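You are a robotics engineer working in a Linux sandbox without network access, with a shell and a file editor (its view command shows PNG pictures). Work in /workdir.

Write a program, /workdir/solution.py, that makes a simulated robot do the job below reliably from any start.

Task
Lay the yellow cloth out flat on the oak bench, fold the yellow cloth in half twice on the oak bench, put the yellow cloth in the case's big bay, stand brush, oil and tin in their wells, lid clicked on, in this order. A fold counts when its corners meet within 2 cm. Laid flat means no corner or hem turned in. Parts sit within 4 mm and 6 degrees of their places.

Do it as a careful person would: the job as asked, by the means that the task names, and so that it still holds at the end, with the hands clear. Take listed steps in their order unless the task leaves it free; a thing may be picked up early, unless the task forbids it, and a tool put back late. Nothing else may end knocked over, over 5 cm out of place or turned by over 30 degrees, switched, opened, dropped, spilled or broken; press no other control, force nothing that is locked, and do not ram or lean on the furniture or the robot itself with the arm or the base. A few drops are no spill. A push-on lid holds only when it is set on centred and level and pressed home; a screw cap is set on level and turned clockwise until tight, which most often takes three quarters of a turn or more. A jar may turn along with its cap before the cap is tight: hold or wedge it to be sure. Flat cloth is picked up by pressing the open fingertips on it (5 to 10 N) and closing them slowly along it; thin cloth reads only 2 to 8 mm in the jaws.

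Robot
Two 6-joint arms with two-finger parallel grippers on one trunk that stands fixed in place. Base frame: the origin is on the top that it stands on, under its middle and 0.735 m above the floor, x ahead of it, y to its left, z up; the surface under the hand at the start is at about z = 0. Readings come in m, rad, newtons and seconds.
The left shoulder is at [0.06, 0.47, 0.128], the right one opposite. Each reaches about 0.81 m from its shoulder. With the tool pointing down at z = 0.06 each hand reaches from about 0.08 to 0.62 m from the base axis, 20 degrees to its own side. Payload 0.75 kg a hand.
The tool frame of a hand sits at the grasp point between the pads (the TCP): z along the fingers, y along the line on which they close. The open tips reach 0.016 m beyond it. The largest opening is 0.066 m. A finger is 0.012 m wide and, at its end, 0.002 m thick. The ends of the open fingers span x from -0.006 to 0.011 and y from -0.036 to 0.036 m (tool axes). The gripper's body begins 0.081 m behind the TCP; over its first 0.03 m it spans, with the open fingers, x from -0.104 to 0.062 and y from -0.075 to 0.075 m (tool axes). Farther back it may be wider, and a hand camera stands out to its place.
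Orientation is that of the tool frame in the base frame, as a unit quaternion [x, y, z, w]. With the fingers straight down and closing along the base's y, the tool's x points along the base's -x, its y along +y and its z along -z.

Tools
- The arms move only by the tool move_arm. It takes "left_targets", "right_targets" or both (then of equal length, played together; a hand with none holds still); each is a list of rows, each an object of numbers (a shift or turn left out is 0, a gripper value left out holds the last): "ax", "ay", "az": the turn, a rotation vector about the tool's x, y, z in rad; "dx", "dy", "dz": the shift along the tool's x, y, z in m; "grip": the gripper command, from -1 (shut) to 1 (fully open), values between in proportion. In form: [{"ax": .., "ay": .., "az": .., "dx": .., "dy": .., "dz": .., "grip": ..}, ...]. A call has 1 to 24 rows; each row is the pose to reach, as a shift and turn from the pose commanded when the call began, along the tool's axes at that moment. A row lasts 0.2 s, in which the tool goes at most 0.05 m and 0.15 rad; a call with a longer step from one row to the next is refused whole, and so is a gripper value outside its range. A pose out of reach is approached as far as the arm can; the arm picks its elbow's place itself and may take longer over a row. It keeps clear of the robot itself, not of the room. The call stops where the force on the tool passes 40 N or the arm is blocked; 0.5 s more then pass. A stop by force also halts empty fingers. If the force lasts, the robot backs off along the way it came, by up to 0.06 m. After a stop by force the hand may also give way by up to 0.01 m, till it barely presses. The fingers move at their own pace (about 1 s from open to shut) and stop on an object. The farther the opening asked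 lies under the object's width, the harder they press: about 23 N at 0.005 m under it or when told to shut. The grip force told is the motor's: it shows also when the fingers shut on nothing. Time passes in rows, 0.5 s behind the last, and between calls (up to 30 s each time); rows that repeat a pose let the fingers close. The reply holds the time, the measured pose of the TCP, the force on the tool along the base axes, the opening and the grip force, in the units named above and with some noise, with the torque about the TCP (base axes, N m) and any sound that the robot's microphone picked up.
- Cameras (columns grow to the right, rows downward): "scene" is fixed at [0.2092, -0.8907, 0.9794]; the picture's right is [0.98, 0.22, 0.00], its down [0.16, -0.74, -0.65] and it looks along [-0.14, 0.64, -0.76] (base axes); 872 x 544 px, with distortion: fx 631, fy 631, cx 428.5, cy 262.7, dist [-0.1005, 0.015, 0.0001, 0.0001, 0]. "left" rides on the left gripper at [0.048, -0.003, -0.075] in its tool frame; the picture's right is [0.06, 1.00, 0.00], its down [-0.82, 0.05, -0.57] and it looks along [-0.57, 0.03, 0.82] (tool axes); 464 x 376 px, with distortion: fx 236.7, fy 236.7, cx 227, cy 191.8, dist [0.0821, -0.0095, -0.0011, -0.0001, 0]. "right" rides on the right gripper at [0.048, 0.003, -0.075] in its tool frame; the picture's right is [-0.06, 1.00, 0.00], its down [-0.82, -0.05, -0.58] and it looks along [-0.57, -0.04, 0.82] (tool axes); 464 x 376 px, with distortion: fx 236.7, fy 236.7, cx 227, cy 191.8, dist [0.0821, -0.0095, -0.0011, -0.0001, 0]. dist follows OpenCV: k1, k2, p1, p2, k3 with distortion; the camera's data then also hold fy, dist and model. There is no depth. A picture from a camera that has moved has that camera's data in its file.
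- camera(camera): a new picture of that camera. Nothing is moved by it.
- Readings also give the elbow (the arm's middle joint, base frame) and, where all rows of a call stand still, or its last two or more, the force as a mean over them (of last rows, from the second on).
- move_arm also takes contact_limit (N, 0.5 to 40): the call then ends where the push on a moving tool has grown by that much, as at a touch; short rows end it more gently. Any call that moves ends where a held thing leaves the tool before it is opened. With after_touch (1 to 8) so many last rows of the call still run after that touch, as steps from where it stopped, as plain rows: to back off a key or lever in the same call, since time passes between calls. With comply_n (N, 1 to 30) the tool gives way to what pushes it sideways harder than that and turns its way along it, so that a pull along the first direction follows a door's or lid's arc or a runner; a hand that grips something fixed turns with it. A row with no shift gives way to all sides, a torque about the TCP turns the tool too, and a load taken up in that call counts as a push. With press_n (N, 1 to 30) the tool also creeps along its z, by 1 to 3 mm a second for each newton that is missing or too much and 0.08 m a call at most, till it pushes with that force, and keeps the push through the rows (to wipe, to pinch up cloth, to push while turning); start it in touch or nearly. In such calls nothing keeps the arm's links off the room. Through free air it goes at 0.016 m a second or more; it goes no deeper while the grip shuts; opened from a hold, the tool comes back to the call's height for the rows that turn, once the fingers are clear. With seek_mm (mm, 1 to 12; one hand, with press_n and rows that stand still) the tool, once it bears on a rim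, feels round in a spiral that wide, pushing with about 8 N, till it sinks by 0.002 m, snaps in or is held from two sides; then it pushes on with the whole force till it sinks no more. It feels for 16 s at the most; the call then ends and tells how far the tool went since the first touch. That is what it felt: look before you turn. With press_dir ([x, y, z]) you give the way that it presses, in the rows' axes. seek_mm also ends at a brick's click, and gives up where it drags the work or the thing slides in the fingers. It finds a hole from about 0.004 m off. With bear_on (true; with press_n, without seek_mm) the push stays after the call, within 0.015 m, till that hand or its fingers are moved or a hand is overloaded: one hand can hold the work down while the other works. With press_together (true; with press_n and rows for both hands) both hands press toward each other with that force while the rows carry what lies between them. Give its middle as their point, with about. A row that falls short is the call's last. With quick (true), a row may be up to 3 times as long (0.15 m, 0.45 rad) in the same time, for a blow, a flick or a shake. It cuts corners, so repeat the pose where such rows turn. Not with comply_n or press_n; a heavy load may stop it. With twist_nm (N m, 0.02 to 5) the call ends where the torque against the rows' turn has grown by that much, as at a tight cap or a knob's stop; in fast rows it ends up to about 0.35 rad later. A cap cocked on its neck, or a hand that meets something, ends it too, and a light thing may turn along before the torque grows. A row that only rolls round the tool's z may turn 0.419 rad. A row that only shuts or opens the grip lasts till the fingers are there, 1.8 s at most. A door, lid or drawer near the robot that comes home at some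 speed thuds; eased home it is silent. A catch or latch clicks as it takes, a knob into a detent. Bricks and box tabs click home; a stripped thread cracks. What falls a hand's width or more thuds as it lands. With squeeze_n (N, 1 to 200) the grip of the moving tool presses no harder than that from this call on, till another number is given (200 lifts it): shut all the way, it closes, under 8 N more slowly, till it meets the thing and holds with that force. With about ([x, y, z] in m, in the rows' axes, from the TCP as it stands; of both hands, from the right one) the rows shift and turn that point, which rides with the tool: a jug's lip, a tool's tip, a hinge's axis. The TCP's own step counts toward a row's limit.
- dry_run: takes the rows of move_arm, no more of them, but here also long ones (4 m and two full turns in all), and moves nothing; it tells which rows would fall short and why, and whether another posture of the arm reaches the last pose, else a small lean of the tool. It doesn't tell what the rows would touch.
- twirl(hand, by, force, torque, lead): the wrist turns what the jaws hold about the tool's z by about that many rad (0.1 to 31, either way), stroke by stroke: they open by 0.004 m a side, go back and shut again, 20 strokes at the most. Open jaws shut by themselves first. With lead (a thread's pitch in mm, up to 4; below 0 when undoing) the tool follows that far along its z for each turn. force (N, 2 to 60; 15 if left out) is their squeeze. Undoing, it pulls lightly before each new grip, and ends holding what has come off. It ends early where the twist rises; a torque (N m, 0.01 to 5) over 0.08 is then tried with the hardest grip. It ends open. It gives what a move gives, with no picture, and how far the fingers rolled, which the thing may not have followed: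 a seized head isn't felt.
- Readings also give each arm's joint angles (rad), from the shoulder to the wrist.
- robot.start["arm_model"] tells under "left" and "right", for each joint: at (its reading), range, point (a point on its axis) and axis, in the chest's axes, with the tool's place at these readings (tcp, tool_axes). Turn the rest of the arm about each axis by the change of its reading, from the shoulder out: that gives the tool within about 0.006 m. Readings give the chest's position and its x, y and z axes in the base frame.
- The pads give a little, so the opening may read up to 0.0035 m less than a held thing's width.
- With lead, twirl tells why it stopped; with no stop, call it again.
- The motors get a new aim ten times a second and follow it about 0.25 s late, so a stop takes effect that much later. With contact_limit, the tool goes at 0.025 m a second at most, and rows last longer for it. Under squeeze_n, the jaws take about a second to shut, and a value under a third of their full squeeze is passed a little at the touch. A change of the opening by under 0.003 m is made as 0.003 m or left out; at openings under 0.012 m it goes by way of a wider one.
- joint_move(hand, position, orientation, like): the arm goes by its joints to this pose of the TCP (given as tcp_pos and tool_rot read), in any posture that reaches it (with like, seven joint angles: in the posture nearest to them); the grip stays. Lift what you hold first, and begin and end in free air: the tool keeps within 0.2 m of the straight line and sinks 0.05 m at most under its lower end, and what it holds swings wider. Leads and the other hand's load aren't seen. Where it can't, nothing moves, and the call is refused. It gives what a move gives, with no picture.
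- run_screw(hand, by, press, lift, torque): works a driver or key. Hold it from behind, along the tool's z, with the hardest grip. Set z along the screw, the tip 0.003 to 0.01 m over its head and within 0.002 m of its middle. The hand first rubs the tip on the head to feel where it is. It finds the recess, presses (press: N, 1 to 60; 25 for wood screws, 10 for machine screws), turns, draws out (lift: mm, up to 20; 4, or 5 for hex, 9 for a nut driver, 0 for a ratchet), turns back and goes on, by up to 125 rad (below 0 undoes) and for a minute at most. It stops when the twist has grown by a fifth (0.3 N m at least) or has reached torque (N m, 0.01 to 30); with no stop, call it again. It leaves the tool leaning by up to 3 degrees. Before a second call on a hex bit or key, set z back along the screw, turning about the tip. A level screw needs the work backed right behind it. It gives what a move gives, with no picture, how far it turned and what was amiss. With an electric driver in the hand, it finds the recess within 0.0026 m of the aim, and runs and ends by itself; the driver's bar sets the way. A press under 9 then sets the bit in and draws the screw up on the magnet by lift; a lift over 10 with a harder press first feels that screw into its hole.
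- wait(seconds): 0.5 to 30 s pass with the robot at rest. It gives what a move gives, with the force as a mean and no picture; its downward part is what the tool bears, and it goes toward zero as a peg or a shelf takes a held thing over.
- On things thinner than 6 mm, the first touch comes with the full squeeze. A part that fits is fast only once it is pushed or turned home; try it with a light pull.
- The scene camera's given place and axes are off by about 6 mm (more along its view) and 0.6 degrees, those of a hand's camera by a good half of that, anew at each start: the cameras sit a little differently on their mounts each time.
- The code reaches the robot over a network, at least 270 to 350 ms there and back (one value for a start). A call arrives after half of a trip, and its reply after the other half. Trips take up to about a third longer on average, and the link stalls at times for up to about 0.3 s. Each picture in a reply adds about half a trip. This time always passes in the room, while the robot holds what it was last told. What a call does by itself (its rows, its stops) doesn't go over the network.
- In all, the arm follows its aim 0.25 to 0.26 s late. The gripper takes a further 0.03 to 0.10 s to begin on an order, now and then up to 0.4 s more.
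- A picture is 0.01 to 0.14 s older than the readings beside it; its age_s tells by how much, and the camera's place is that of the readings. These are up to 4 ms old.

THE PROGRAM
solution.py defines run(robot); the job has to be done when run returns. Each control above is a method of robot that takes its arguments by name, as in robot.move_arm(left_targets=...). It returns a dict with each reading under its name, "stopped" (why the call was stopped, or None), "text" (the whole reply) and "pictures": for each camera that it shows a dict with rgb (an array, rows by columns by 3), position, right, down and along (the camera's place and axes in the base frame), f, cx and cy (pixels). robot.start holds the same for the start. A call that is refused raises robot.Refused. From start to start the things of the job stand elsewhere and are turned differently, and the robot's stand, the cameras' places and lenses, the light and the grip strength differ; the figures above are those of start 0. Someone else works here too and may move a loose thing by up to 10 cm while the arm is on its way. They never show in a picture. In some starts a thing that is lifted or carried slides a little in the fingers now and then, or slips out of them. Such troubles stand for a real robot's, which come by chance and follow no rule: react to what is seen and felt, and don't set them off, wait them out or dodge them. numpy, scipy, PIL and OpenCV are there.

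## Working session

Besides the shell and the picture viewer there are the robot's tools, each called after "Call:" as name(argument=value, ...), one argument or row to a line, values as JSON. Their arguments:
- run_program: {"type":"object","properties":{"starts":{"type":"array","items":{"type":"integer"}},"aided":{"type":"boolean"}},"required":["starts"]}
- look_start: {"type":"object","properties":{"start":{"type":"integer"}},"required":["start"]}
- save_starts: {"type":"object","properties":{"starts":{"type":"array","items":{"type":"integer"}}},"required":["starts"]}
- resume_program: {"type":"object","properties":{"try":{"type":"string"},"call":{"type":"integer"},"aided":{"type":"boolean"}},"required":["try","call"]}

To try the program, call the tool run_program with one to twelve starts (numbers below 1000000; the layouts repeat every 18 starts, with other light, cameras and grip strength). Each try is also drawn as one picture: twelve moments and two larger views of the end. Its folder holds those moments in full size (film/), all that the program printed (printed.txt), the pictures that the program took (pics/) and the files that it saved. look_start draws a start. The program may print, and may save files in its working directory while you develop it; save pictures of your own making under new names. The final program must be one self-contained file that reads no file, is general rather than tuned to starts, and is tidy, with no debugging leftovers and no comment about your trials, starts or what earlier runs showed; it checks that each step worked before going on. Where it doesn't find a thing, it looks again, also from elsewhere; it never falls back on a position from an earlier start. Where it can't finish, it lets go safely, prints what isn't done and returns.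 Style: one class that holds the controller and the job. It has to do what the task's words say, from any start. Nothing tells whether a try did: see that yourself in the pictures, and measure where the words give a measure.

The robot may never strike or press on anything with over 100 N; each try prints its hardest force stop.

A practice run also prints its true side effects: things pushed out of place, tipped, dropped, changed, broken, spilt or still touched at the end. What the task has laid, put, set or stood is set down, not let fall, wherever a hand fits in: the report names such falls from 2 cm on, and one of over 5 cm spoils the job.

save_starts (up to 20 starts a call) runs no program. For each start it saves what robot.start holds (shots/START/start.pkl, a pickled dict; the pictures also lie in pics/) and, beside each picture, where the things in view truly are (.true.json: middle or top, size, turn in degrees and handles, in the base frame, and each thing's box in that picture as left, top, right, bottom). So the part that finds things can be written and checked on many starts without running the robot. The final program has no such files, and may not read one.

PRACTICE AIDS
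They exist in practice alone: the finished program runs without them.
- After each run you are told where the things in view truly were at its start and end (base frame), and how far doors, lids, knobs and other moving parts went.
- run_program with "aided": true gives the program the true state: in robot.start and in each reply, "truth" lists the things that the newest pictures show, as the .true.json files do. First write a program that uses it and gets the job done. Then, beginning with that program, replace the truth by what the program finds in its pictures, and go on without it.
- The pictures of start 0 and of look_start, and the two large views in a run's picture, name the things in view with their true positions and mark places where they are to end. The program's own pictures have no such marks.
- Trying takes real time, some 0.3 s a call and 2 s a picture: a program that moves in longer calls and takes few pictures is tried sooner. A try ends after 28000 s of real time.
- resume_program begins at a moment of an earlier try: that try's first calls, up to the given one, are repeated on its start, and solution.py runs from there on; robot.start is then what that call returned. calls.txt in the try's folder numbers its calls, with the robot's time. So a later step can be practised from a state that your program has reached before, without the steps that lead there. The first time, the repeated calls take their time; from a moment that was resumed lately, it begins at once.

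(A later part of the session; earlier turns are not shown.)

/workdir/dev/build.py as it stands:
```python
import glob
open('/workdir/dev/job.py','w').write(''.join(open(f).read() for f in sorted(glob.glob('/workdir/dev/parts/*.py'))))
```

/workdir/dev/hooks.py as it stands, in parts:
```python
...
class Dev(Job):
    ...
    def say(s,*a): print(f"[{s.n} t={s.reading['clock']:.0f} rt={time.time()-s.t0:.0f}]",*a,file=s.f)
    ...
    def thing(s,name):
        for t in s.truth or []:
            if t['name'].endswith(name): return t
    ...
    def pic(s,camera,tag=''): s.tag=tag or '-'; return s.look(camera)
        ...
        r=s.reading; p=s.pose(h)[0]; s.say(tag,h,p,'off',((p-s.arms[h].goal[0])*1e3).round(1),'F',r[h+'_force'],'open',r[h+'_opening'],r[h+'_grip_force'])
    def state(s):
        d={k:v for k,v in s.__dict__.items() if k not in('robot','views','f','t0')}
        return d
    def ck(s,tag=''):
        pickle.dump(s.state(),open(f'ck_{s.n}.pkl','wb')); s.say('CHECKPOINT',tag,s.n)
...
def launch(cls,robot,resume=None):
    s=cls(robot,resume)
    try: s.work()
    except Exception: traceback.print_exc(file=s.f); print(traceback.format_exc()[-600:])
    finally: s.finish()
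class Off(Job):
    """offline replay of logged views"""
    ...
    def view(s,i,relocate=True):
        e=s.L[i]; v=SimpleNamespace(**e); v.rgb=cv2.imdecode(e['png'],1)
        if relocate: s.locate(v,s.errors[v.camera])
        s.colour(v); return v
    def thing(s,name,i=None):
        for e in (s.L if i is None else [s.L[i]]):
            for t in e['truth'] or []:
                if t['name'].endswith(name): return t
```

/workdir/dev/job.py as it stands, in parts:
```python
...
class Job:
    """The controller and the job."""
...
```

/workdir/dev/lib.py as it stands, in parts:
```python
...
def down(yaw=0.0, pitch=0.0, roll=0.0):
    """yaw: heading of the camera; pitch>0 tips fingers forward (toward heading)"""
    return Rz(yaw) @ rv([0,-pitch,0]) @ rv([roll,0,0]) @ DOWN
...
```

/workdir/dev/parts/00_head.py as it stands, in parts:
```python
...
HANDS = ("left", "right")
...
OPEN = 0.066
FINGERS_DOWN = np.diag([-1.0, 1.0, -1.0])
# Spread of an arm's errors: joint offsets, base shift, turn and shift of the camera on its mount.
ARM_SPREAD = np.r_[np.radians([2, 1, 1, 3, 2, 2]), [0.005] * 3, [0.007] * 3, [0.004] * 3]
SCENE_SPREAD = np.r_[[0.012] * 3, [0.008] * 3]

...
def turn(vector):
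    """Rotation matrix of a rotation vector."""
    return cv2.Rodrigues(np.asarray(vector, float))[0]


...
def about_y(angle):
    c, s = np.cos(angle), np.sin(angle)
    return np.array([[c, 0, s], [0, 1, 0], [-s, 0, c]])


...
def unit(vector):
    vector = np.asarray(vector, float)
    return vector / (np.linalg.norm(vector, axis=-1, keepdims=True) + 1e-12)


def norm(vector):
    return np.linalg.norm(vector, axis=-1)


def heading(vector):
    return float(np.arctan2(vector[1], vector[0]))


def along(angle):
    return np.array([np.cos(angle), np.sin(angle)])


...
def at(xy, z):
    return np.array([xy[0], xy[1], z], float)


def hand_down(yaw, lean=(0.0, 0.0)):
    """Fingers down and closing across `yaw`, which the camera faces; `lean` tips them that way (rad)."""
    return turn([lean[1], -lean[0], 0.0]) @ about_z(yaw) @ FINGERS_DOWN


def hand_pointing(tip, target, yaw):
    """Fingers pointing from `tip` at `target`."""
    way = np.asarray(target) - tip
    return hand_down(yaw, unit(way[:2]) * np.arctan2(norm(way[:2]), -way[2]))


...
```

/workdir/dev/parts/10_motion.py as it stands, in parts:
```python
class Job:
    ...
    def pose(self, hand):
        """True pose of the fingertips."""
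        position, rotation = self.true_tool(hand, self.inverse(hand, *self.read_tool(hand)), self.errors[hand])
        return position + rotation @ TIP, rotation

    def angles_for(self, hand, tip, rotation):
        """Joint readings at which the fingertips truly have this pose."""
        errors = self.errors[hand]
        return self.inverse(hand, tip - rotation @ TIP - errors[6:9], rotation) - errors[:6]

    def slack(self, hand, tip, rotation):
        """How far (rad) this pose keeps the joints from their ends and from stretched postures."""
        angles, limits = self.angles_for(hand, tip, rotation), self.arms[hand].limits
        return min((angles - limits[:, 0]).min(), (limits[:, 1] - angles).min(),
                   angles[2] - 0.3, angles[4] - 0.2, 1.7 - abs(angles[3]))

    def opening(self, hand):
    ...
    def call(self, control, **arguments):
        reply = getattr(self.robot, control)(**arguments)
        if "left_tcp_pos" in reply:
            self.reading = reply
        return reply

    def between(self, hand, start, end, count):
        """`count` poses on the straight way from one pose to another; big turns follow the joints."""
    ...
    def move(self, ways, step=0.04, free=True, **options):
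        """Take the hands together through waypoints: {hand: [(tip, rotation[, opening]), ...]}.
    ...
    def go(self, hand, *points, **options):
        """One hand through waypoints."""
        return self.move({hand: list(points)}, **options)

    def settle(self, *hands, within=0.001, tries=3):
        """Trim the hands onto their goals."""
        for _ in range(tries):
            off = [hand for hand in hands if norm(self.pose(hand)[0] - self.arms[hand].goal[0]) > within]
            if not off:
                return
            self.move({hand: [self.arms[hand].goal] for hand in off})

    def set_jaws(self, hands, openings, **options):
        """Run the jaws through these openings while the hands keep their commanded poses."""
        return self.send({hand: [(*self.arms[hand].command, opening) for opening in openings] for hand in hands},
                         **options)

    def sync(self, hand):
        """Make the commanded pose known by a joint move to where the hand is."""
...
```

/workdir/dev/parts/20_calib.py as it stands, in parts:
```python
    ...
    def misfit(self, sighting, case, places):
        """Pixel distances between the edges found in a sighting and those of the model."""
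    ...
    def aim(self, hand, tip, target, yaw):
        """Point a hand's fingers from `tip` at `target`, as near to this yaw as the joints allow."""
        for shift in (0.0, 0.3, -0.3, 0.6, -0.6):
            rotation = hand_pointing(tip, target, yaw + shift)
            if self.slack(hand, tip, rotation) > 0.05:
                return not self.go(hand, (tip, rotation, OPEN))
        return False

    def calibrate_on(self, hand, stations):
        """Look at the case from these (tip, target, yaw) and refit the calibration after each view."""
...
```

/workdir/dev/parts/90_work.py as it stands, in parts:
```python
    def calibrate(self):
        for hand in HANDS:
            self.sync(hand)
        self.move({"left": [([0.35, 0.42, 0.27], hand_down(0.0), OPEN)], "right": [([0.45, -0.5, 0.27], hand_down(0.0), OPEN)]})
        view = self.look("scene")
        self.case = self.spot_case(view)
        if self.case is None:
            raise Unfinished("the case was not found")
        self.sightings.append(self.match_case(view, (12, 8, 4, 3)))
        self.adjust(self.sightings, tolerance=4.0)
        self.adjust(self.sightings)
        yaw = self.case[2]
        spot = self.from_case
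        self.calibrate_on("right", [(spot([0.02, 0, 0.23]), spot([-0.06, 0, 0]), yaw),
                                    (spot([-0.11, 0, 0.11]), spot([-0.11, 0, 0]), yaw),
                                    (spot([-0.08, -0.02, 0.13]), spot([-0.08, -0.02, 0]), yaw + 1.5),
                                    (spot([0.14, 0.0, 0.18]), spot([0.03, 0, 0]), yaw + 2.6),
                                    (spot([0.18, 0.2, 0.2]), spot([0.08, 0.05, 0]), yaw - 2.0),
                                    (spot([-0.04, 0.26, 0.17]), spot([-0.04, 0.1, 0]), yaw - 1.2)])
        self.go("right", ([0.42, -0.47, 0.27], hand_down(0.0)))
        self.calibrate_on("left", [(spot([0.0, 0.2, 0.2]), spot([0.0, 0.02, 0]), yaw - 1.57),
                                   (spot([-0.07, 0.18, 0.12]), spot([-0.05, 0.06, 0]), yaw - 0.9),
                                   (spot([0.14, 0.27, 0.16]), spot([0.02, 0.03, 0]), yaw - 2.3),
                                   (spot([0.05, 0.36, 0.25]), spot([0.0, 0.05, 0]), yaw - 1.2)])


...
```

View /workdir/start0/pics/000_scene.png

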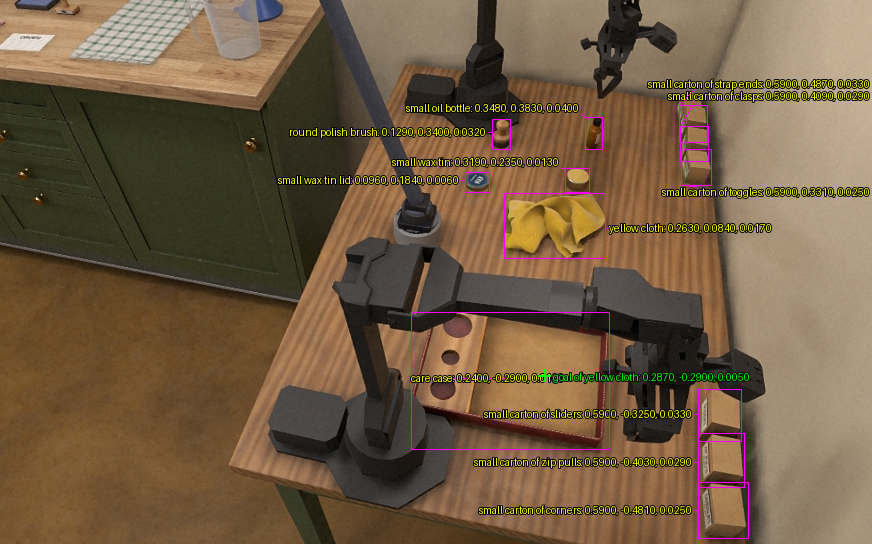

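```bash
cd /workdir; cat runs/007_start1/log.txt | cut -c1-260; python3 - <<'E'
import pickle,json,glob
for k in range(18):
    f=glob.glob(f'shots/{k}/pics/*scene*.true.json')[0]
    T=json.load(open(f))
    T=T if isinstance(T,list) else T.get('things',T)
    if k==0: print(json.dumps(T)[:3000])
    st=pickle.load(open(f'shots/{k}/start.pkl','rb'))
    if k==0: print(st['arm_model']['left'])
E
```

```text
[4 t=4 rt=5]   pic 0 scene calibrate ([[0.173, 0.045, 0.001], [0.193, -0.045, 0.001], [0.315, -0.023, 0.004], [0.277, 0.191, 0.001]], 0.33)
[7 t=8 rt=10]   pic 1 right calibrate_on ([[0.173, 0.045, 0.001], [0.193, -0.045, 0.001], [0.315, -0.023, 0.004], [0.277, 0.191, 0.001]], 0.33)
[10 t=12 rt=15]   pic 2 right calibrate_on ([[0.173, 0.045, 0.001], [0.193, -0.045, 0.001], [0.315, -0.023, 0.004], [0.277, 0.191, 0.001]], 0.33)
[13 t=18 rt=22]   pic 3 right calibrate_on ([[0.173, 0.045, 0.001], [0.193, -0.045, 0.001], [0.315, -0.023, 0.004], [0.277, 0.191, 0.001]], 0.33)
[16 t=23 rt=29]   pic 4 right calibrate_on ([[0.173, 0.045, 0.001], [0.193, -0.045, 0.001], [0.315, -0.023, 0.004], [0.277, 0.191, 0.001]], 0.33)
[20 t=34 rt=41]   pic 5 left calibrate_on ([[0.173, 0.045, 0.001], [0.193, -0.045, 0.001], [0.315, -0.023, 0.004], [0.277, 0.191, 0.001]], 0.33)
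[23 t=39 rt=46]   pic 6 left calibrate_on ([[0.173, 0.045, 0.001], [0.193, -0.045, 0.001], [0.315, -0.023, 0.004], [0.277, 0.191, 0.001]], 0.33)
[26 t=46 rt=55]   pic 7 left calibrate_on ([[0.173, 0.045, 0.001], [0.193, -0.045, 0.001], [0.315, -0.023, 0.004], [0.277, 0.191, 0.001]], 0.33)
[29 t=51 rt=61]   pic 8 left calibrate_on ([[0.173, 0.045, 0.001], [0.193, -0.045, 0.001], [0.315, -0.023, 0.004], [0.277, 0.191, 0.001]], 0.33)
[29 t=51 rt=61] case [ 0.2373 -0.2895  0.0008]
[29 t=51 rt=61] left [-28.9055   9.6788  -4.6401  70.9285 -11.7361 -82.2918  -0.5125   0.2169   4.3843  -1.2191   7.1184   4.3314   1.156   -0.2062  -1.6954]
[29 t=51 rt=61] right [-15.7641 -10.4804   4.9025  34.6091  26.812   11.9552   3.3571  -1.4087  -0.1123   4.1954   2.0459  -2.3882   7.4635   1.6953  -7.4126]
[29 t=51 rt=61] scene [-8.5318  4.553  -7.936  -7.2655  3.0954  5.6951]
[29 t=51 rt=61] [('s', 173, 0.4), ('r', 137, 0.7), ('r', 168, 0.5), ('r', 105, 0.5), ('r', 187, 0.4), ('l', 209, 0.8), ('l', 175, 0.7), ('l', 172, 0.9), ('l', 208, 0.6)]
[29 t=51 rt=61] CHECKPOINT cal 29
[31 t=55 rt=65]   pic 9 left survey ([[0.173, 0.045, 0.001], [0.193, -0.045, 0.001], [0.315, -0.023, 0.004], [0.277, 0.191, 0.001]], 0.33)
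[33 t=58 rt=69]   pic 10 left survey ([[0.173, 0.045, 0.001], [0.193, -0.045, 0.001], [0.315, -0.023, 0.004], [0.277, 0.191, 0.001]], 0.33)
[35 t=62 rt=73]   pic 11 left survey ([[0.173, 0.045, 0.001], [0.193, -0.045, 0.001], [0.315, -0.023, 0.004], [0.277, 0.191, 0.001]], 0.33)
[37 t=66 rt=78]   pic 12 left survey ([[0.173, 0.045, 0.001], [0.193, -0.045, 0.001], [0.315, -0.023, 0.004], [0.277, 0.191, 0.001]], 0.33)
[39 t=70 rt=81]  left [0.2424 0.2276 0.1067] off [ 0.4 -0.4  2.7] F [0.0, -0.7, 3.8] open 0.0661 0.0
[40 t=70 rt=82]   pic 13 left brush ([[0.173, 0.045, 0.001], [0.193, -0.045, 0.001], [0.315, -0.023, 0.004], [0.277, 0.191, 0.001]], 0.33)
[43 t=75 rt=87]  left [0.1536 0.1372 0.1231] off [ 0.6 -2.8  3.1] F [0.5, -1.0, 3.8] open 0.0661 0.1
[44 t=75 rt=88]   pic 14 left bottle ([[0.173, 0.045, 0.001], [0.193, -0.045, 0.001], [0.315, -0.023, 0.004], [0.277, 0.191, 0.001]], 0.33)
[47 t=80 rt=92]  left [0.0065 0.2182 0.0698] off [0.5 0.2 3.8] F [-1.2, -0.1, 3.5] open 0.0661 0.0
[48 t=80 rt=93]   pic 15 left tin ([[0.173, 0.045, 0.001], [0.193, -0.045, 0.001], [0.315, -0.023, 0.004], [0.277, 0.191, 0.001]], 0.33)
[50 t=84 rt=97]    ! ['the left upper arm leant on something, up to 31 N', 'stops so far: 1', 'stopped in row 7 (left hand): the arm was blocked (upper arm on something outside); the commanded pose is now the measured one']
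[51 t=85 rt=98]    ! ['the left upper arm leant on something, up to 28 N', 'stops so far: 2', 'stopped in row 3 (left hand): the arm was blocked; the commanded pose is now the measured one']
[51 t=85 rt=98]  left [0.0963 0.3035 0.1438] off [-134.7 -127.5   91.8] F [0.7, 2.7, -4.9] open 0.0661 0.1
[52 t=85 rt=100]   pic 16 left lid ([[0.173, 0.045, 0.001], [0.193, -0.045, 0.001], [0.315, -0.023, 0.004], [0.277, 0.191, 0.001]], 0.33)
[53 t=87 rt=101]    ! ['the left upper arm leant on something, up to 18 N', 'stops so far: 3', 'stopped in row 3 (left hand): the arm was blocked; the commanded pose is now the measured one']
[54 t=90 rt=103]    ! ['the left upper arm leant on something, up to 13 N', 'stops so far: 3']
[55 t=90 rt=106]   pic 17 scene - ([[0.173, 0.045, 0.001], [0.193, -0.045, 0.001], [0.315, -0.023, 0.004], [0.277, 0.191, 0.001]], 0.33)
[56 t=94 rt=109]    ! ['stops so far: 3']
[57 t=94 rt=110]   pic 18 right cloth ([[0.173, 0.045, 0.001], [0.193, -0.045, 0.001], [0.315, -0.023, 0.004], [0.277, 0.191, 0.001]], 0.33)
[57 t=94 rt=110] END
[{"name": "yellow cloth", "centre": [0.263, 0.084, 0.017], "corners": [[0.189, -0.002, 0.006], [0.386, 0.112, 0.013], [0.354, 0.211, 0.001], [0.179, 0.13, 0.013]], "top_z": 0.061, "own_corners": [[0.242, 0.12, 0.005], [0.179, 0.042, 0.001], [0.315, 0.001, 0.001], [0.354, 0.211, 0.001]], "lies_open": 0.3, "box": [504, 193, 605, 258]}, {"name": "oak bench", "top": [0.225, 0.035, 0.0], "size": [1.18, 0.8], "yaw": -90.0}, {"name": "case's big bay", "top": [0.287, -0.29, 0.005], "size": [0.22, 0.214], "yaw": -90.0}, {"name": "small wax tin", "centre": [0.319, 0.235, 0.013], "size": [0.052, 0.052, 0.025], "yaw": 169.0, "tilt": 0, "foot_top_z": [0.0, 0.025], "box": [565, 168, 589, 192]}, {"name": "small oil bottle", "centre": [0.348,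 0.383, 0.04], "size": [0.03, 0.03, 0.08], "yaw": 137.0, "tilt": 0, "foot_top_z": [0.0, 0.08], "box": [585, 117, 602, 149]}, {"name": "round polish brush", "centre": [0.129, 0.34, 0.032], "size": [0.042, 0.042, 0.064], "yaw": -48.0, "tilt": 0, "foot_top_z": [0.0, 0.064], "box": [492, 119, 510, 149]}, {"name": "small wax tin lid", "centre": [0.096, 0.184, 0.006], "size": [0.057, 0.056, 0.012], "yaw": 71.0, "tilt": 0, "foot_top_z": [0.0, 0.012], "box": [465, 172, 489, 192]}, {"name": "small carton of corners", "centre": [0.59, -0.481, 0.025], "size": [0.062, 0.046, 0.05], "yaw": -86.0, "tilt": 0, "foot_top_z": [0.0, 0.05], "box": [698, 482, 748, 538]}, {"name": "small carton of zip pulls", "centre": [0.59, -0.403, 0.029], "size": [0.062, 0.046, 0.058], "yaw": -90.0, "tilt": 0, "foot_top_z": [0.0, 0.058], "box": [698, 433, 744, 487]}, {"name": "small carton of sliders", "centre": [0.59, -0.325, 0.033], "size": [0.062, 0.046, 0.066], "yaw": -93.0, "tilt": 0, "foot_top_z": [0.0, 0.066], "box": [698, 389, 741, 441]}, {"name": "care case", "centre": [0.24, -0.29, 0.016], "size": [0.232, 0.32, 0.032], "yaw": -90.0, "tilt": 0, "foot_top_z": [0.0, 0.032], "box": [411, 312, 609, 449]}, {"name": "small carton of toggles", "centre": [0.59, 0.331, 0.025], "size": [0.062, 0.046, 0.05], "yaw": -85.0, "tilt": 0, "foot_top_z": [0.0, 0.05], "box": [681, 149, 711, 185]}, {"name": "small carton of clasps", "centre": [0.59, 0.409, 0.029], "size": [0.062, 0.046, 0.058], "yaw": -93.0, "tilt": 0, "foot_top_z": [0.0, 0.058], "box": [680, 126, 708, 161]}, {"name": "small carton of strap ends", "centre": [0.59, 0.487, 0.033], "size": [0.062, 0.046, 0.066], "yaw": -91.0, "tilt": 0, "foot_top_z": [0.0, 0.066], "box": [679, 105, 707, 142]}]
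{'at': [0.6648, -0.04887, 0.0, 1.52297, -0.00035, 1.67831, 0.66357], 'range': [[-3.05433, 3.05433], [-1.81514, 1.22173], [0.0, 0.0], [0.03491, 3.10669], [-3.05433, 3.05433], [-1.8326, 2.19911], [-3.05433, 3.05433]], 'point': [[0.06, 0.47, -0.048], [0.06, 0.47, 0.0], [0.06, 0.47, 0.0], [0.0953, 0.4423, 0.3026], [0.252, 0.3195, 0.3219], [0.3303, 0.2581, 0.3315], [0.3295, 0.2589, 0.2268]], 'axis': [[0.0, 0.0, -1.0], [0.6169, 0.7871, 0.0], [0.0, 0.0, 0.0], [0.6169, 0.7871, 0.0], [-0.7834, 0.614, -0.0965], [0.6168, 0.7871, 0.0004], [0.0083, -0.007, 0.9999]], 'slides': [False, False, False, False, False, False, False], 'tcp': [0.3287, 0.2595, 0.1318], 'tool_axes': [[-1.0, 0.0003, 0.0075], [0.0004, 1.0, 0.007], [-0.0075, 0.007, -0.9999]]}
```

```bash
cd /workdir; python3 - <<'E'
import re
p='dev/parts/00_head.py'; s=open(p).read()
s=s.replace('''def hand_pointing(tip, target, yaw):
    """Fingers pointing from `tip` at `target`."""
    way = np.asarray(target) - tip
    return hand_down(yaw, unit(way[:2]) * np.arctan2(norm(way[:2]), -way[2]))
''','''def hand_viewing(tip, target, yaw):
    """A hand at `tip` whose camera has `target` in the clear part of its picture, short of the fingers."""
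    way = np.asarray(target) - tip
    aside = VIEW_ANGLE - np.arctan2(0.048, norm(way) + 0.091)
    return hand_down(yaw, unit(way[:2]) * np.arctan2(norm(way[:2]), -way[2])) @ about_y(aside)
''')
s=s.replace('''FINGERS_DOWN = np.diag([-1.0, 1.0, -1.0])
''','''FINGERS_DOWN = np.diag([-1.0, 1.0, -1.0])
VIEW_ANGLE = 0.38  # between the fingers' direction and the camera's best line of sight
ELBOW_ROOM = 0.085  # how far an elbow may swing out sideways past its shoulder
''')
open(p,'w').write(s)
p='dev/parts/10_motion.py'; s=open(p).read()
s=s.replace('''        """How far (rad) this pose keeps the joints from their ends and from stretched postures."""
        angles, limits = self.angles_for(hand, tip, rotation), self.arms[hand].limits
        return min((angles - limits[:, 0]).min(), (limits[:, 1] - angles).min(),
                   angles[2] - 0.3, angles[4] - 0.2, 1.7 - abs(angles[3]))
''','''        """How far (rad) this pose keeps the joints from their ends, the arm from a stretch, the elbow from the room."""
        arm = self.arms[hand]
        angles = self.angles_for(hand, tip, rotation)
        outward = np.sign(arm.shoulder[1]) * np.sin(angles[0]) * np.sin(angles[1])
        return min((angles - arm.limits[:, 0]).min(), (arm.limits[:, 1] - angles).min(),
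                   angles[2] - 0.3, angles[4] - 0.2, 1.7 - abs(angles[3]), ELBOW_ROOM / arm.links[0] - outward + 0.05)

    def upright(self, hand, tip, yaw):
        """Fingers as nearly straight down as the arm can hold them there: they lean to or from its shoulder."""
        outward = unit(np.asarray(tip)[:2] - self.arms[hand].shoulder[:2])
        choices = [hand_down(yaw, lean * side * outward) for lean in np.arange(0, 1.0, 0.05) for side in (1, -1)]
        slacks = [self.slack(hand, tip, rotation) for rotation in choices]
        return choices[next((k for k, slack in enumerate(slacks) if slack > 0.1), np.argmax(slacks))]
''')
s=s.replace('''    def settle(self''','''    def route(self, hand, tip, rotation, height):
        """Waypoints to a pose: up to `height`, round the shoulder, and down."""
        start, start_rotation = self.pose(hand)
        shoulder = self.arms[hand].shoulder[:2]
        ways = [start[:2] - shoulder, np.asarray(tip)[:2] - shoulder]
        first, last = (np.array([norm(way), heading(way), max(z, height)]) for way, z in zip(ways, (start[2], tip[2])))
        count = max(1, int(np.ceil(max(norm(ways[1] - ways[0]) / 0.12, abs(last[1] - first[1]) / 0.35))))
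        rotations = [start_rotation] + [r for _, r in self.between(hand, (start, start_rotation), (tip, rotation), count)]
        points = []
        for (radius, angle, z), turned in zip(np.linspace(first, last, count + 1), rotations):
            point = at(shoulder + radius * along(angle), z)
            outward = along(angle)
            choices = [turn([side * lean * outward[1], -side * lean * outward[0], 0.0]) @ turned
                       for lean in np.arange(0, 0.8, 0.05) for side in (1, -1)]
            points.append((point, next((r for r in choices if self.slack(hand, point, r) > 0.05), turned)))
        return points[int(start[2] > height - 0.005):len(points) - int(tip[2] > height - 0.005)] + [(tip, rotation)]

    def travel(self, hand, tip, rotation, opening=None, height=0.14, **options):
        """One hand to a pose, over whatever stands on the bench."""
        return self.go(hand, *[(*point, opening) for point in self.route(hand, np.asarray(tip, float), rotation, height)],
                       **options)

    def settle(self''')
open(p,'w').write(s)
p='dev/parts/20_calib.py'; s=open(p).read()
s=s.replace('''        """Point a hand's fingers from `tip` at `target`, as near to this yaw as the joints allow."""
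        for shift in (0.0, 0.3, -0.3, 0.6, -0.6):
            rotation = hand_pointing(tip, target, yaw + shift)
            if self.slack(hand, tip, rotation) > 0.05:
                return not self.go(hand, (tip, rotation, OPEN))
''','''        """Aim a hand's camera from `tip` at `target`, as near to this yaw as the joints allow."""
        tip = np.asarray(tip, float)
        for shift in (0.0, 0.3, -0.3, 0.6, -0.6):
            rotation = hand_viewing(tip, target, yaw + shift)
            if self.slack(hand, tip, rotation) > 0.05:
                return not self.travel(hand, tip, rotation, OPEN, height=0.1)
''')
open(p,'w').write(s)
E
python3 dev/build.py; cat > dev/t10.py <<'E'
import sys; sys.path.insert(0,'/workdir/dev')
from hooks import *
o=Off('007_start1'); spot=o.from_case; yaw=0
def test(h,L):
    for tip,tg,y in L:
        print(h,tip,[round(o.slack(h,tip,hand_viewing(tip,tg,y+d)),2) for d in (0,.3,-.3,.6,-.6)],o.angles_for(h,tip,hand_viewing(tip,tg,y)).round(2))
test('right',[(spot([0.0, 0, 0.23]), spot([-0.02, 0, 0]), yaw),
 (spot([-0.11, 0, 0.10]), spot([-0.10, 0, 0]), yaw),
 (spot([-0.09, -0.02, 0.12]), spot([-0.09, 0.01, 0]), yaw + 1.5),
 (spot([0.14, 0.0, 0.18]), spot([0.02, 0, 0]), yaw + 2.6),
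 (spot([0.14, 0.14, 0.2]), spot([0.04, 0.03, 0]), yaw - 1.9),
 (spot([-0.04, 0.26, 0.17]), spot([-0.03, 0.09, 0]), yaw - 1.2)])
test('left',[(spot([0.0, 0.2, 0.2]), spot([0.0, 0.0, 0]), yaw - 1.57),
 (spot([-0.07, 0.18, 0.11]), spot([-0.04, 0.04, 0]), yaw - 0.9),
 (spot([0.14, 0.27, 0.16]), spot([0.0, 0.02, 0]), yaw - 2.3),
 (spot([0.05, 0.4, 0.25]), spot([0.0, 0.05, 0]), yaw - 1.2),
 (spot([-0.05, 0.48, 0.14]), spot([0.0, 0.1, 0]), yaw - 1.6)])
print(hand_viewing(np.array([0,0,.2]),[0,0,0],0))
for p in [(.06,.328,.03),(.06,.328,.16),(.194,.485,.03),(.129,.34,.16),(.5,-.02,.01),(.3,0,.42)]:
    R=o.upright('left',np.array(p),heading(np.array(p)-o.arms['left'].shoulder)); print(p,R[:,2],o.slack('left',np.array(p),R))
E
python3 dev/t10.py
```

```text
right [ 0.2373 -0.2895  0.23  ] [np.float64(0.34), np.float64(0.36), np.float64(0.32), np.float64(0.36), np.float64(0.3)] [0.66 0.03 1.55 0.16 1.8  0.65]
right [ 0.1273 -0.2896  0.1   ] [np.float64(0.08), np.float64(0.11), np.float64(0.05), np.float64(0.13), np.float64(0.02)] [ 1.2  -0.27  2.21 -0.    1.19  1.16]
right [ 0.1473 -0.3096  0.12  ] [np.float64(-0.01), np.float64(-0.04), np.float64(0.02), np.float64(-0.07), np.float64(0.04)] [ 1.05 -0.39  2.22  0.02  1.23 -0.49]
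right [ 0.3773 -0.2894  0.18  ] [np.float64(0.31), np.float64(0.37), np.float64(0.25), np.float64(0.29), np.float64(0.18)] [ 0.5   0.51  1.13  0.05  1.89 -2.15]
right [ 0.3772 -0.1494  0.2   ] [np.float64(-0.08), np.float64(-0.18), np.float64(-0.04), np.float64(-0.3), np.float64(-0.04)] [0.78 0.97 0.29 0.05 2.28 2.73]
right [ 0.1971 -0.0295  0.17  ] [np.float64(-0.3), np.float64(-0.31), np.float64(-0.3), np.float64(-0.35), np.float64(-0.3)] [ 1.33  1.21 -0.   -0.19  2.47  2.43]
left [ 0.2372 -0.0895  0.2   ] [np.float64(0.58), np.float64(0.55), np.float64(0.63), np.float64(0.56), np.float64(0.71)] [-1.17  0.65  0.88 -0.28  1.13  0.5 ]
left [ 0.1672 -0.1095  0.11  ] [np.float64(0.27), np.float64(0.23), np.float64(0.29), np.float64(0.19), np.float64(0.3)] [-1.32  0.58  1.37 -0.29  0.47 -0.16]
left [ 0.3771 -0.0194  0.16  ] [np.float64(0.59), np.float64(0.45), np.float64(0.69), np.float64(0.3), np.float64(0.55)] [-0.71  0.79  0.89 -0.87  1.28  1.78]
left [0.287  0.1106 0.25  ] [np.float64(0.44), np.float64(0.46), np.float64(0.42), np.float64(0.46), np.float64(0.39)] [-0.66  0.19  1.43 -0.77  1.32  0.78]
left [0.187  0.1905 0.14  ] [np.float64(0.04), np.float64(0.1), np.float64(-0.01), np.float64(0.16), np.float64(-0.06)] [-0.83 -0.4   2.47 -1.23  0.47  1.72]
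[[-0.9767  0.     -0.2148]
 [ 0.      1.      0.    ]
 [ 0.2148  0.     -0.9767]]
(0.06, 0.328, 0.03) [-0.0002  0.1494 -0.9888] 0.1417005259851586
(0.06, 0.328, 0.16) [-0.0005  0.3894 -0.9211] 0.11763104363729783
(0.194, 0.485, 0.03) [ 0.  0. -1.] 0.36365195529613326
(0.129, 0.34, 0.16) [-0.161   0.3027 -0.9394] 0.12873423219331526
(0.5, -0.02, 0.01) [ 0.2291 -0.2551 -0.9394] 0.10728530509163348
(0.3, 0, 0.42) [ 0.3101 -0.607  -0.7317] 0.17447687938363027
```

```bash
cd /workdir; python3 - <<'E'
p='dev/parts/00_head.py'; s=open(p).read()
s=s.replace('''ELBOW_ROOM = 0.085  # how far an elbow may swing out sideways past its shoulder''','''ELBOW_LIMIT = 0.555  # the bench stands in a corner: an elbow's y stays under this''')
open(p,'w').write(s)
p='dev/parts/10_motion.py'; s=open(p).read()
s=s.replace('''        outward = np.sign(arm.shoulder[1]) * np.sin(angles[0]) * np.sin(angles[1])
''','''        elbow = arm.shoulder[1] + arm.links[0] * np.sin(angles[0]) * np.sin(angles[1])
''').replace("ELBOW_ROOM / arm.links[0] - outward + 0.05)","(ELBOW_LIMIT - elbow) / arm.links[0] + 0.05)")
open(p,'w').write(s)
p='dev/parts/20_calib.py'; s=open(p).read()
i=s.index('        self.calibrate_on("right"')
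s=s[:i]+'''        self.calibrate_on("right", [(spot([0.0, 0, 0.23]), spot([-0.02, 0, 0]), yaw),
                                    (spot([-0.11, 0, 0.10]), spot([-0.10, 0, 0]), yaw),
                                    (spot([-0.09, -0.02, 0.12]), spot([-0.09, 0.01, 0]), yaw + 1.5),
                                    (spot([0.14, 0.0, 0.18]), spot([0.02, 0, 0]), yaw + 2.6),
                                    (spot([0.14, 0.15, 0.2]), spot([0.12, 0.12, 0]), yaw - 1.9),
                                    (spot([-0.05, 0.22, 0.16]), spot([-0.04, 0.18, 0]), yaw - 1.3)])
        self.park("right")
        self.calibrate_on("left", [(spot([0.0, 0.2, 0.2]), spot([0.0, 0.0, 0]), yaw - 1.57),
                                   (spot([-0.07, 0.18, 0.11]), spot([-0.04, 0.04, 0]), yaw - 0.9),
                                   (spot([0.14, 0.27, 0.16]), spot([0.0, 0.02, 0]), yaw - 2.3),
                                   (spot([0.05, 0.4, 0.25]), spot([0.02, 0.15, 0]), yaw - 1.4),
                                   (spot([-0.05, 0.44, 0.15]), spot([-0.02, 0.25, 0]), yaw - 1.4)])

    def park(self, *hands):
        """Take hands to their own ends of the bench, out of the other's way and of the scene camera's."""
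        for hand in hands:
            self.travel(hand, at(self.arms[hand].shoulder[:2] + [0.36, 0.0], 0.25), hand_down(0.0))
'''
s=s.replace('''        self.move({"left": [([0.35, 0.42, 0.27], hand_down(0.0), OPEN)], "right": [([0.45, -0.5, 0.27], hand_down(0.0), OPEN)]})
''','''        self.park(*HANDS)
''')
open(p,'w').write(s)
p='dev/hooks.py'; s=open(p).read()
s=s.replace('''    def state(s):''','''    def cal(s):
        """cached calibration"""
        import hashlib
        key=hashlib.md5(np.round(s.start0['pictures']['scene']['position'],4).tobytes()+np.round(s.start0['left_tcp_pos'],3).tobytes()).hexdigest()[:8]
        f=f'/workdir/cache/{key}.pkl'
        if os.path.exists(f):
            s.__dict__.update(pickle.load(open(f,'rb')))
            for h in HANDS: s.sync(h)
            s.park(*HANDS)
        else:
            s.calibrate()
            s.say([(x.view.camera[0],len(x.points),round(float(np.sqrt(np.mean(s.misfit(x,s.case,None)**2))),1)) for x in s.sightings if x.thing=='case'])
            for x in s.sightings:
                for k in ('rgb','light','redness','yellowness','case_red','robot'): x.view.__dict__.pop(k,None)
            pickle.dump({k:getattr(s,k) for k in ('errors','case','wood','sightings')},open(f,'wb'))
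            s.park(*HANDS)
        s.say('case',s.case); [s.say(k,(v*1e3).round(0)) for k,v in s.errors.items()]
    def state(s):''')
open(p,'w').write(s)
E
mkdir -p cache; python3 dev/build.py
cat > solution.py <<'E'
import sys; sys.path.insert(0,'/workdir/dev')
from hooks import *
class Exp(Dev):
    def pinch(s,h,xy,yaw,opening=0.045):
        R=s.upright(h,at(xy,0.0),yaw)
        s.travel(h,at(xy,0.03),R,opening,height=0.12)
        s.go(h,(at(xy,0.012),R),step=0.01); s.st(h,'over')
        r=s.go(h,(at(xy,-0.012),R),step=0.006,contact_limit=4); s.st(h,'touch')
        s.set_jaws([h],[opening]*3+list(np.linspace(opening,0,6))+[0],press_n=6); s.st(h,'closed')
        return R
    def work(s):
        s.cal()
        s.pic('scene')
        C=np.array(s.thing('cloth')['own_corners']); c=np.array(s.thing('cloth')['centre'])
        d=unit((c-C[3])[:2]); p=C[3,:2]+0.028*d
        R=s.pinch('left',p,heading(d)+np.pi/2,0.04)
        s.go('left',(at(p,0.05),R)); s.st('left','lift')
        s.ck('pinched')
        for z in (0.2,0.3,0.38):
            q=at(p+(c[:2]-p)*min(1,z/0.3),z); s.go('left',(q,s.upright('left',q,heading(d)+np.pi/2))); s.st('left'); s.pic('scene',f'z{z}')
        q=at([0.27,-0.08],0.42); s.go('left',(q,s.upright('left',q,-0.8))); s.call('wait',seconds=1.0); s.st('left'); s.pic('scene',f'top')
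        for y,z in ((-0.02,0.3),(0.06,0.18),(0.14,0.08),(0.22,0.02)):
            q=at([0.3,y],z); s.go('left',(q,s.upright('left',q,-1.0))); s.st('left'); s.pic('scene',f'z{z}')
def run(robot): launch(Exp,robot)
E
```

```text
Traceback (most recent call last):
  File "<stdin>", line 10, in <module>
ValueError: substring not found
```

Call:
run_program(
  starts=[2,3,4,7],
  aided=true,
)

```text
start 2: the program ran to its end; ended at 0 s after 0 calls; force stops 0; side effects: none; picture: runs/008_start2/film.png
truly, at the start (base frame, m): yellow cloth middle [0.191, 0.071, 0.016], its own corners [[0.175, 0.096, 0.001], [0.123, 0.018, 0.001], [0.254, -0.007, 0.001], [0.268, 0.199, 0.002]], 30% lying open; case's big bay top [0.287, -0.29, 0.005], turned -90.0 degrees; small wax tin middle [0.169, 0.306, 0.013], turned -39.0 degrees; small oil bottle middle [0.013, 0.286, 0.04], turned 151.0 degrees; round polish brush middle [0.383, 0.238, 0.032], turned 80.0 degrees; small wax tin lid middle [0.306, 0.433, 0.006], turned -13.0 degrees; small carton of corners middle [0.59, -0.481, 0.025], turned -86.0 degrees; small carton of zip pulls middle [0.59, -0.403, 0.029], turned -90.0 degrees; small carton of sliders middle [0.59, -0.325, 0.033], turned -93.0 degrees; small carton of clasps middle [0.59, 0.409, 0.029], turned -93.0 degrees; small carton of toggles middle [0.59, 0.331, 0.025], turned -85.0 degrees; small carton of strap ends middle [0.59, 0.487, 0.033], turned -91.0 degrees; care case middle [0.24, -0.29, 0.016], turned -90.0 degrees; small carton of key rings middle [0.59, 0.565, 0.025], turned -86.0 degrees
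truly, at the end (base frame, m): yellow cloth middle [0.191, 0.071, 0.016], its own corners [[0.175, 0.096, 0.001], [0.123, 0.018, 0.001], [0.254, -0.007, 0.001], [0.268, 0.199, 0.002]], 30% lying open; case's big bay top [0.287, -0.29, 0.005], turned -90.0 degrees; small wax tin middle [0.169, 0.306, 0.013], turned -39.0 degrees; small oil bottle middle [0.013, 0.286, 0.04], turned 151.0 degrees; round polish brush middle [0.383, 0.238, 0.032], turned 80.0 degrees; small wax tin lid middle [0.306, 0.433, 0.006], turned -13.0 degrees; small carton of corners middle [0.59, -0.481, 0.025], turned -86.0 degrees; small carton of zip pulls middle [0.59, -0.403, 0.029], turned -90.0 degrees; small carton of sliders middle [0.59, -0.325, 0.033], turned -93.0 degrees; small carton of clasps middle [0.59, 0.409, 0.029], turned -93.0 degrees; small carton of toggles middle [0.59, 0.331, 0.025], turned -85.0 degrees; small carton of strap ends middle [0.59, 0.487, 0.033], turned -91.0 degrees; care case middle [0.24, -0.29, 0.016], turned -90.0 degrees; small carton of key rings middle [0.59, 0.565, 0.025], turned -86.0 degrees
Traceback (most recent call last):
  File "/workdir/dev/hooks.py", line 45, in launch
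    try: s.work()
         ~~~~~~^^
  File "solution.py", line 12, in work
    s.cal()
    ^^^^^
AttributeError: 'Exp' object has no attribute 'cal'. Did you mean: 'call'?

start 3: the program ran to its end; ended at 0 s after 0 calls; force stops 0; side effects: none; picture: runs/008_start3/film.png
truly, at the start (base frame, m): yellow cloth middle [0.19, 0.047, 0.019], its own corners [[0.139, 0.078, 0.001], [0.138, -0.014, 0.001], [0.257, 0.028, 0.001], [0.238, 0.2, 0.001]], 28% lying open; oak bench top [0.225, 0.035, 0.0], turned -90.0 degrees; case's big bay top [0.287, -0.29, 0.005], turned -90.0 degrees; small wax tin middle [0.013, 0.24, 0.013], turned -141.0 degrees; small oil bottle middle [0.24, 0.362, 0.04], turned -108.0 degrees; round polish brush middle [0.26, 0.246, 0.032], turned 51.0 degrees; small wax tin lid middle [0.233, 0.436, 0.006], turned -157.0 degrees; small carton of corners middle [0.59, -0.481, 0.025], turned -86.0 degrees; small carton of zip pulls middle [0.59, -0.403, 0.029], turned -90.0 degrees; small carton of sliders middle [0.59, -0.325, 0.033], turned -93.0 degrees; care case middle [0.24, -0.29, 0.016], turned -90.0 degrees; small carton of toggles middle [0.59, 0.331, 0.025], turned -85.0 degrees; small carton of clasps middle [0.59, 0.409, 0.029], turned -93.0 degrees; small carton of strap ends middle [0.59, 0.487, 0.033], turned -91.0 degrees; small carton of key rings middle [0.59, 0.565, 0.025], turned -86.0 degrees
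truly, at the end (base frame, m): yellow cloth middle [0.19, 0.047, 0.019], its own corners [[0.139, 0.078, 0.001], [0.138, -0.014, 0.001], [0.257, 0.028, 0.001], [0.238, 0.2, 0.001]], 28% lying open; oak bench top [0.225, 0.035, 0.0], turned -90.0 degrees; case's big bay top [0.287, -0.29, 0.005], turned -90.0 degrees; small wax tin middle [0.013, 0.24, 0.013], turned -141.0 degrees; small oil bottle middle [0.24, 0.362, 0.04], turned -108.0 degrees; round polish brush middle [0.26, 0.246, 0.032], turned 51.0 degrees; small wax tin lid middle [0.233, 0.436, 0.006], turned -157.0 degrees; small carton of corners middle [0.59, -0.481, 0.025], turned -86.0 degrees; small carton of zip pulls middle [0.59, -0.403, 0.029], turned -90.0 degrees; small carton of sliders middle [0.59, -0.325, 0.033], turned -93.0 degrees; care case middle [0.24, -0.29, 0.016], turned -90.0 degrees; small carton of toggles middle [0.59, 0.331, 0.025], turned -85.0 degrees; small carton of clasps middle [0.59, 0.409, 0.029], turned -93.0 degrees; small carton of strap ends middle [0.59, 0.487, 0.033], turned -91.0 degrees; small carton of key rings middle [0.59, 0.565, 0.025], turned -86.0 degrees
Traceback (most recent call last):
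  File "/workdir/dev/hooks.py", line 45, in launch
    try: s.work()
         ~~~~~~^^
  File "solution.py", line 12, in work
    s.cal()
    ^^^^^
AttributeError: 'Exp' object has no attribute 'cal'. Did you mean: 'call'?

start 4: the program ran to its end; ended at 0 s after 0 calls; force stops 0; side effects: none; picture: runs/008_start4/film.png
truly, at the start (base frame, m): yellow cloth middle [0.21, 0.066, 0.022], its own corners [[0.178, 0.1, 0.001], [0.143, -0.011, 0.001], [0.245, 0.009, 0.001], [0.289, 0.169, 0.001]], 26% lying open; oak bench top [0.225, 0.035, 0.0], turned -90.0 degrees; case's big bay top [0.287, -0.29, 0.005], turned -90.0 degrees; small wax tin middle [0.179, 0.327, 0.013], turned 1.0 degrees; small oil bottle middle [0.396, 0.329, 0.04], turned -97.0 degrees; round polish brush middle [0.12, 0.235, 0.032], turned 133.0 degrees; small wax tin lid middle [0.021, 0.256, 0.006], turned -70.0 degrees; small carton of corners middle [0.59, -0.481, 0.025], turned -86.0 degrees; small carton of zip pulls middle [0.59, -0.403, 0.029], turned -90.0 degrees; small carton of sliders middle [0.59, -0.325, 0.033], turned -93.0 degrees; care case middle [0.24, -0.29, 0.016], turned -90.0 degrees; small carton of toggles middle [0.59, 0.331, 0.025], turned -85.0 degrees
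truly, at the end (base frame, m): yellow cloth middle [0.21, 0.066, 0.022], its own corners [[0.178, 0.1, 0.001], [0.143, -0.011, 0.001], [0.245, 0.009, 0.001], [0.289, 0.169, 0.001]], 26% lying open; oak bench top [0.225, 0.035, 0.0], turned -90.0 degrees; case's big bay top [0.287, -0.29, 0.005], turned -90.0 degrees; small wax tin middle [0.179, 0.327, 0.013], turned 1.0 degrees; small oil bottle middle [0.396, 0.329, 0.04], turned -97.0 degrees; round polish brush middle [0.12, 0.235, 0.032], turned 133.0 degrees; small wax tin lid middle [0.021, 0.256, 0.006], turned -70.0 degrees; small carton of corners middle [0.59, -0.481, 0.025], turned -86.0 degrees; small carton of zip pulls middle [0.59, -0.403, 0.029], turned -90.0 degrees; small carton of sliders middle [0.59, -0.325, 0.033], turned -93.0 degrees; care case middle [0.24, -0.29, 0.016], turned -90.0 degrees; small carton of toggles middle [0.59, 0.331, 0.025], turned -85.0 degrees
Traceback (most recent call last):
  File "/workdir/dev/hooks.py", line 45, in launch
    try: s.work()
         ~~~~~~^^
  File "solution.py", line 12, in work
    s.cal()
    ^^^^^
AttributeError: 'Exp' object has no attribute 'cal'. Did you mean: 'call'?

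start 7: the program ran to its end; ended at 0 s after 0 calls; force stops 0; side effects: none; picture: runs/008_start7/film.png
truly, at the start (base frame, m): yellow cloth middle [0.212, 0.015, 0.014], its own corners [[0.174, 0.025, 0.001], [0.156, -0.068, 0.001], [0.34, -0.016, 0.001], [0.203, 0.177, 0.001]], 37% lying open; oak bench top [0.225, 0.035, 0.0], turned -90.0 degrees; case's big bay top [0.287, -0.29, 0.005], turned -90.0 degrees; small wax tin middle [0.245, 0.31, 0.013], turned -106.0 degrees; small oil bottle middle [0.242, 0.413, 0.04], turned 41.0 degrees; round polish brush middle [0.06, 0.328, 0.032], turned -37.0 degrees; small wax tin lid middle [0.359, 0.243, 0.006], turned 74.0 degrees; small carton of corners middle [0.59, -0.481, 0.025], turned -86.0 degrees; small carton of zip pulls middle [0.59, -0.403, 0.029], turned -90.0 degrees; small carton of sliders middle [0.59, -0.325, 0.033], turned -93.0 degrees; care case middle [0.24, -0.29, 0.016], turned -90.0 degrees; small carton of toggles middle [0.59, 0.331, 0.025], turned -85.0 degrees
truly, at the end (base frame, m): yellow cloth middle [0.212, 0.015, 0.014], its own corners [[0.174, 0.025, 0.001], [0.156, -0.068, 0.001], [0.34, -0.016, 0.001], [0.203, 0.177, 0.001]], 37% lying open; oak bench top [0.225, 0.035, 0.0], turned -90.0 degrees; case's big bay top [0.287, -0.29, 0.005], turned -90.0 degrees; small wax tin middle [0.245, 0.31, 0.013], turned -106.0 degrees; small oil bottle middle [0.242, 0.413, 0.04], turned 41.0 degrees; round polish brush middle [0.06, 0.328, 0.032], turned -37.0 degrees; small wax tin lid middle [0.359, 0.243, 0.006], turned 74.0 degrees; small carton of corners middle [0.59, -0.481, 0.025], turned -86.0 degrees; small carton of zip pulls middle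 [0.59, -0.403, 0.029], turned -90.0 degrees; small carton of sliders middle [0.59, -0.325, 0.033], turned -93.0 degrees; care case middle [0.24, -0.29, 0.016], turned -90.0 degrees; small carton of toggles middle [0.59, 0.331, 0.025], turned -85.0 degrees
Traceback (most recent call last):
  File "/workdir/dev/hooks.py", line 45, in launch
    try: s.work()
         ~~~~~~^^
  File "solution.py", line 12, in work
    s.cal()
    ^^^^^
AttributeError: 'Exp' object has no attribute 'cal'. Did you mean: 'call'?
```

```bash
cd /workdir; python3 - <<'E'
p='dev/parts/90_work.py'; s=open(p).read()
i=s.index('    def calibrate(self)'); j=s.index('        self.calibrate_on("right"')
head=s[i:j].replace('''        self.move({"left": [([0.35, 0.42, 0.27], hand_down(0.0), OPEN)], "right": [([0.45, -0.5, 0.27], hand_down(0.0), OPEN)]})
''','''        self.park(*HANDS)
''')
open(p,'w').write('''
def run(robot):
    Job(robot).work()
''')
p='dev/parts/20_calib.py'; s=open(p).read().rstrip('\n')+'\n\n'
s+=head+'''        self.calibrate_on("right", [(spot([0.0, 0, 0.23]), spot([-0.02, 0, 0]), yaw),
                                    (spot([-0.11, 0, 0.10]), spot([-0.10, 0, 0]), yaw),
                                    (spot([-0.09, -0.02, 0.12]), spot([-0.09, 0.01, 0]), yaw + 1.5),
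                                    (spot([0.14, 0.0, 0.18]), spot([0.02, 0, 0]), yaw + 2.6),
                                    (spot([0.14, 0.15, 0.2]), spot([0.12, 0.12, 0]), yaw - 1.9),
                                    (spot([-0.05, 0.22, 0.16]), spot([-0.04, 0.18, 0]), yaw - 1.3)])
        self.park("right")
        self.calibrate_on("left", [(spot([0.0, 0.2, 0.2]), spot([0.0, 0.0, 0]), yaw - 1.57),
                                   (spot([-0.07, 0.18, 0.11]), spot([-0.04, 0.04, 0]), yaw - 0.9),
                                   (spot([0.14, 0.27, 0.16]), spot([0.0, 0.02, 0]), yaw - 2.3),
                                   (spot([0.05, 0.4, 0.25]), spot([0.02, 0.15, 0]), yaw - 1.4),
                                   (spot([-0.05, 0.44, 0.15]), spot([-0.02, 0.25, 0]), yaw - 1.4)])

    def park(self, *hands):
        """Take hands to their own ends of the bench, out of the other's way and of the scene camera's."""
        for hand in hands:
            self.travel(hand, at(self.arms[hand].shoulder[:2] + [0.36, 0.0], 0.25), hand_down(0.0))

'''
open(p,'w').write(s)
p='dev/hooks.py'; s=open(p).read()
s=s.replace('''    def state(s):''','''    def cal(s):
        """cached calibration"""
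        import hashlib
        key=hashlib.md5(np.round(s.start0['pictures']['scene']['position'],4).tobytes()+np.round(s.start0['left_tcp_pos'],2).tobytes()).hexdigest()[:8]
        f=f'/workdir/cache/{key}.pkl'
        if os.path.exists(f):
            s.__dict__.update(pickle.load(open(f,'rb')))
            for h in HANDS: s.sync(h)
            s.park(*HANDS)
        else:
            s.calibrate()
            s.say([(x.view.camera[0],len(x.points),round(float(np.sqrt(np.mean(s.misfit(x,s.case,None)**2))),1)) for x in s.sightings if x.thing=='case'])
            for x in s.sightings:
                for k in ('rgb','light','redness','yellowness','case_red','robot'): x.view.__dict__.pop(k,None)
            pickle.dump({k:getattr(s,k) for k in ('errors','case','wood','sightings')},open(f,'wb'))
            s.park(*HANDS)
        s.say('case',s.case); [s.say(k,(v*1e3).round(0)) for k,v in s.errors.items()]
    def state(s):''')
open(p,'w').write(s)
E
python3 dev/build.py; grep -n "def calibrate\|def park\|ELBOW_LIMIT" dev/job.py
cat > dev/fake.py <<'E'
"""kinematic stand-in robot, to catch plain errors before a run"""
import sys; sys.path.insert(0,'/workdir/dev')
from hooks import *
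class Fake:
    class Refused(Exception): pass
    def __init__(s,k):
        s.start=pickle.load(open(f'/workdir/shots/{k}/start.pkl','rb')); s.r={k:v for k,v in s.start.items() if k not in('pictures','arm_model')}
        import json,glob
        s.start['truth']=s.r['truth']=json.load(open(glob.glob(f'/workdir/shots/{k}/pics/*scene*.true.json')[0]))
        s.r['text']=''; s.r['stopped']=None
    def move_arm(s,**k):
        for h in HANDS:
            rows=k.get(h+'_targets')
            if not rows: continue
            assert len(rows)<=24
            r=rows[-1]; R=Rotation.from_quat(s.r[h+'_tool_rot']).as_matrix()
            s.r[h+'_tcp_pos']=np.array(s.r[h+'_tcp_pos'])+R@[r['dx'],r['dy'],r['dz']]
            s.r[h+'_tool_rot']=Rotation.from_matrix(R@turn([r['ax'],r['ay'],r['az']])).as_quat()
            if 'grip' in r: s.r[h+'_opening']=max(.002,(r['grip']+1)/2*OPEN)
        s.r['clock']+=.2*len(rows)+.8
        return dict(s.r)
    def joint_move(s,**k): return dict(s.r)
    def wait(s,**k): return dict(s.r)
    def camera(s,camera): return dict(pictures={camera:s.start['pictures'][camera]},text='',stopped=None)
E
cat > dev/t10.py <<'E'
import sys; sys.path.insert(0,'/workdir/dev'); sys.path.insert(0,'/workdir')
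from fake import *
import solution
os.chdir('/workdir/tmp')
solution.Exp.calibrate_on=lambda s,h,L:[print(h,s.aim(h,*x)) for x in L]
solution.Exp.cal=solution.Exp.calibrate
solution.run(Fake(2))
E
python3 dev/t10.py; tail -5 tmp/log.txt | cut -c1-200
```

```text
22:ELBOW_LIMIT = 0.555  # the bench stands in a corner: an elbow's y stays under this
254:                   angles[2] - 0.3, angles[4] - 0.2, 1.7 - abs(angles[3]), (ELBOW_LIMIT - elbow) / arm.links[0] + 0.05)
652:    def calibrate_on(self, hand, stations):
675:    def calibrate(self):
701:    def park(self, *hands):
ons)
  File "/workdir/dev/job.py", line 347, in send
    reply = self.call("move_arm", **options,
                      **{f"{hand}_targets": [self.row(hand, *row) for row in part[hand]] for hand in part})
  File "/workdir/dev/hooks.py", line 17, in call
    s.n+=1; r=Job.call(s,control,**k)
              ~~~~~~~~^^^^^^^^^^^^^^^
  File "/workdir/dev/job.py", line 269, in call
    reply = getattr(self.robot, control)(**arguments)
  File "/workdir/dev/fake.py", line 20, in move_arm
    s.r['clock']+=.2*len(rows)+.8
                     ~~~^^^^^^
TypeError: object of type 'NoneType' has no len()

  File "/workdir/dev/fake.py", line 20, in move_arm
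    s.r['clock']+=.2*len(rows)+.8
                     ~~~^^^^^^
TypeError: object of type 'NoneType' has no len()
[3 t=0 rt=0] END
```

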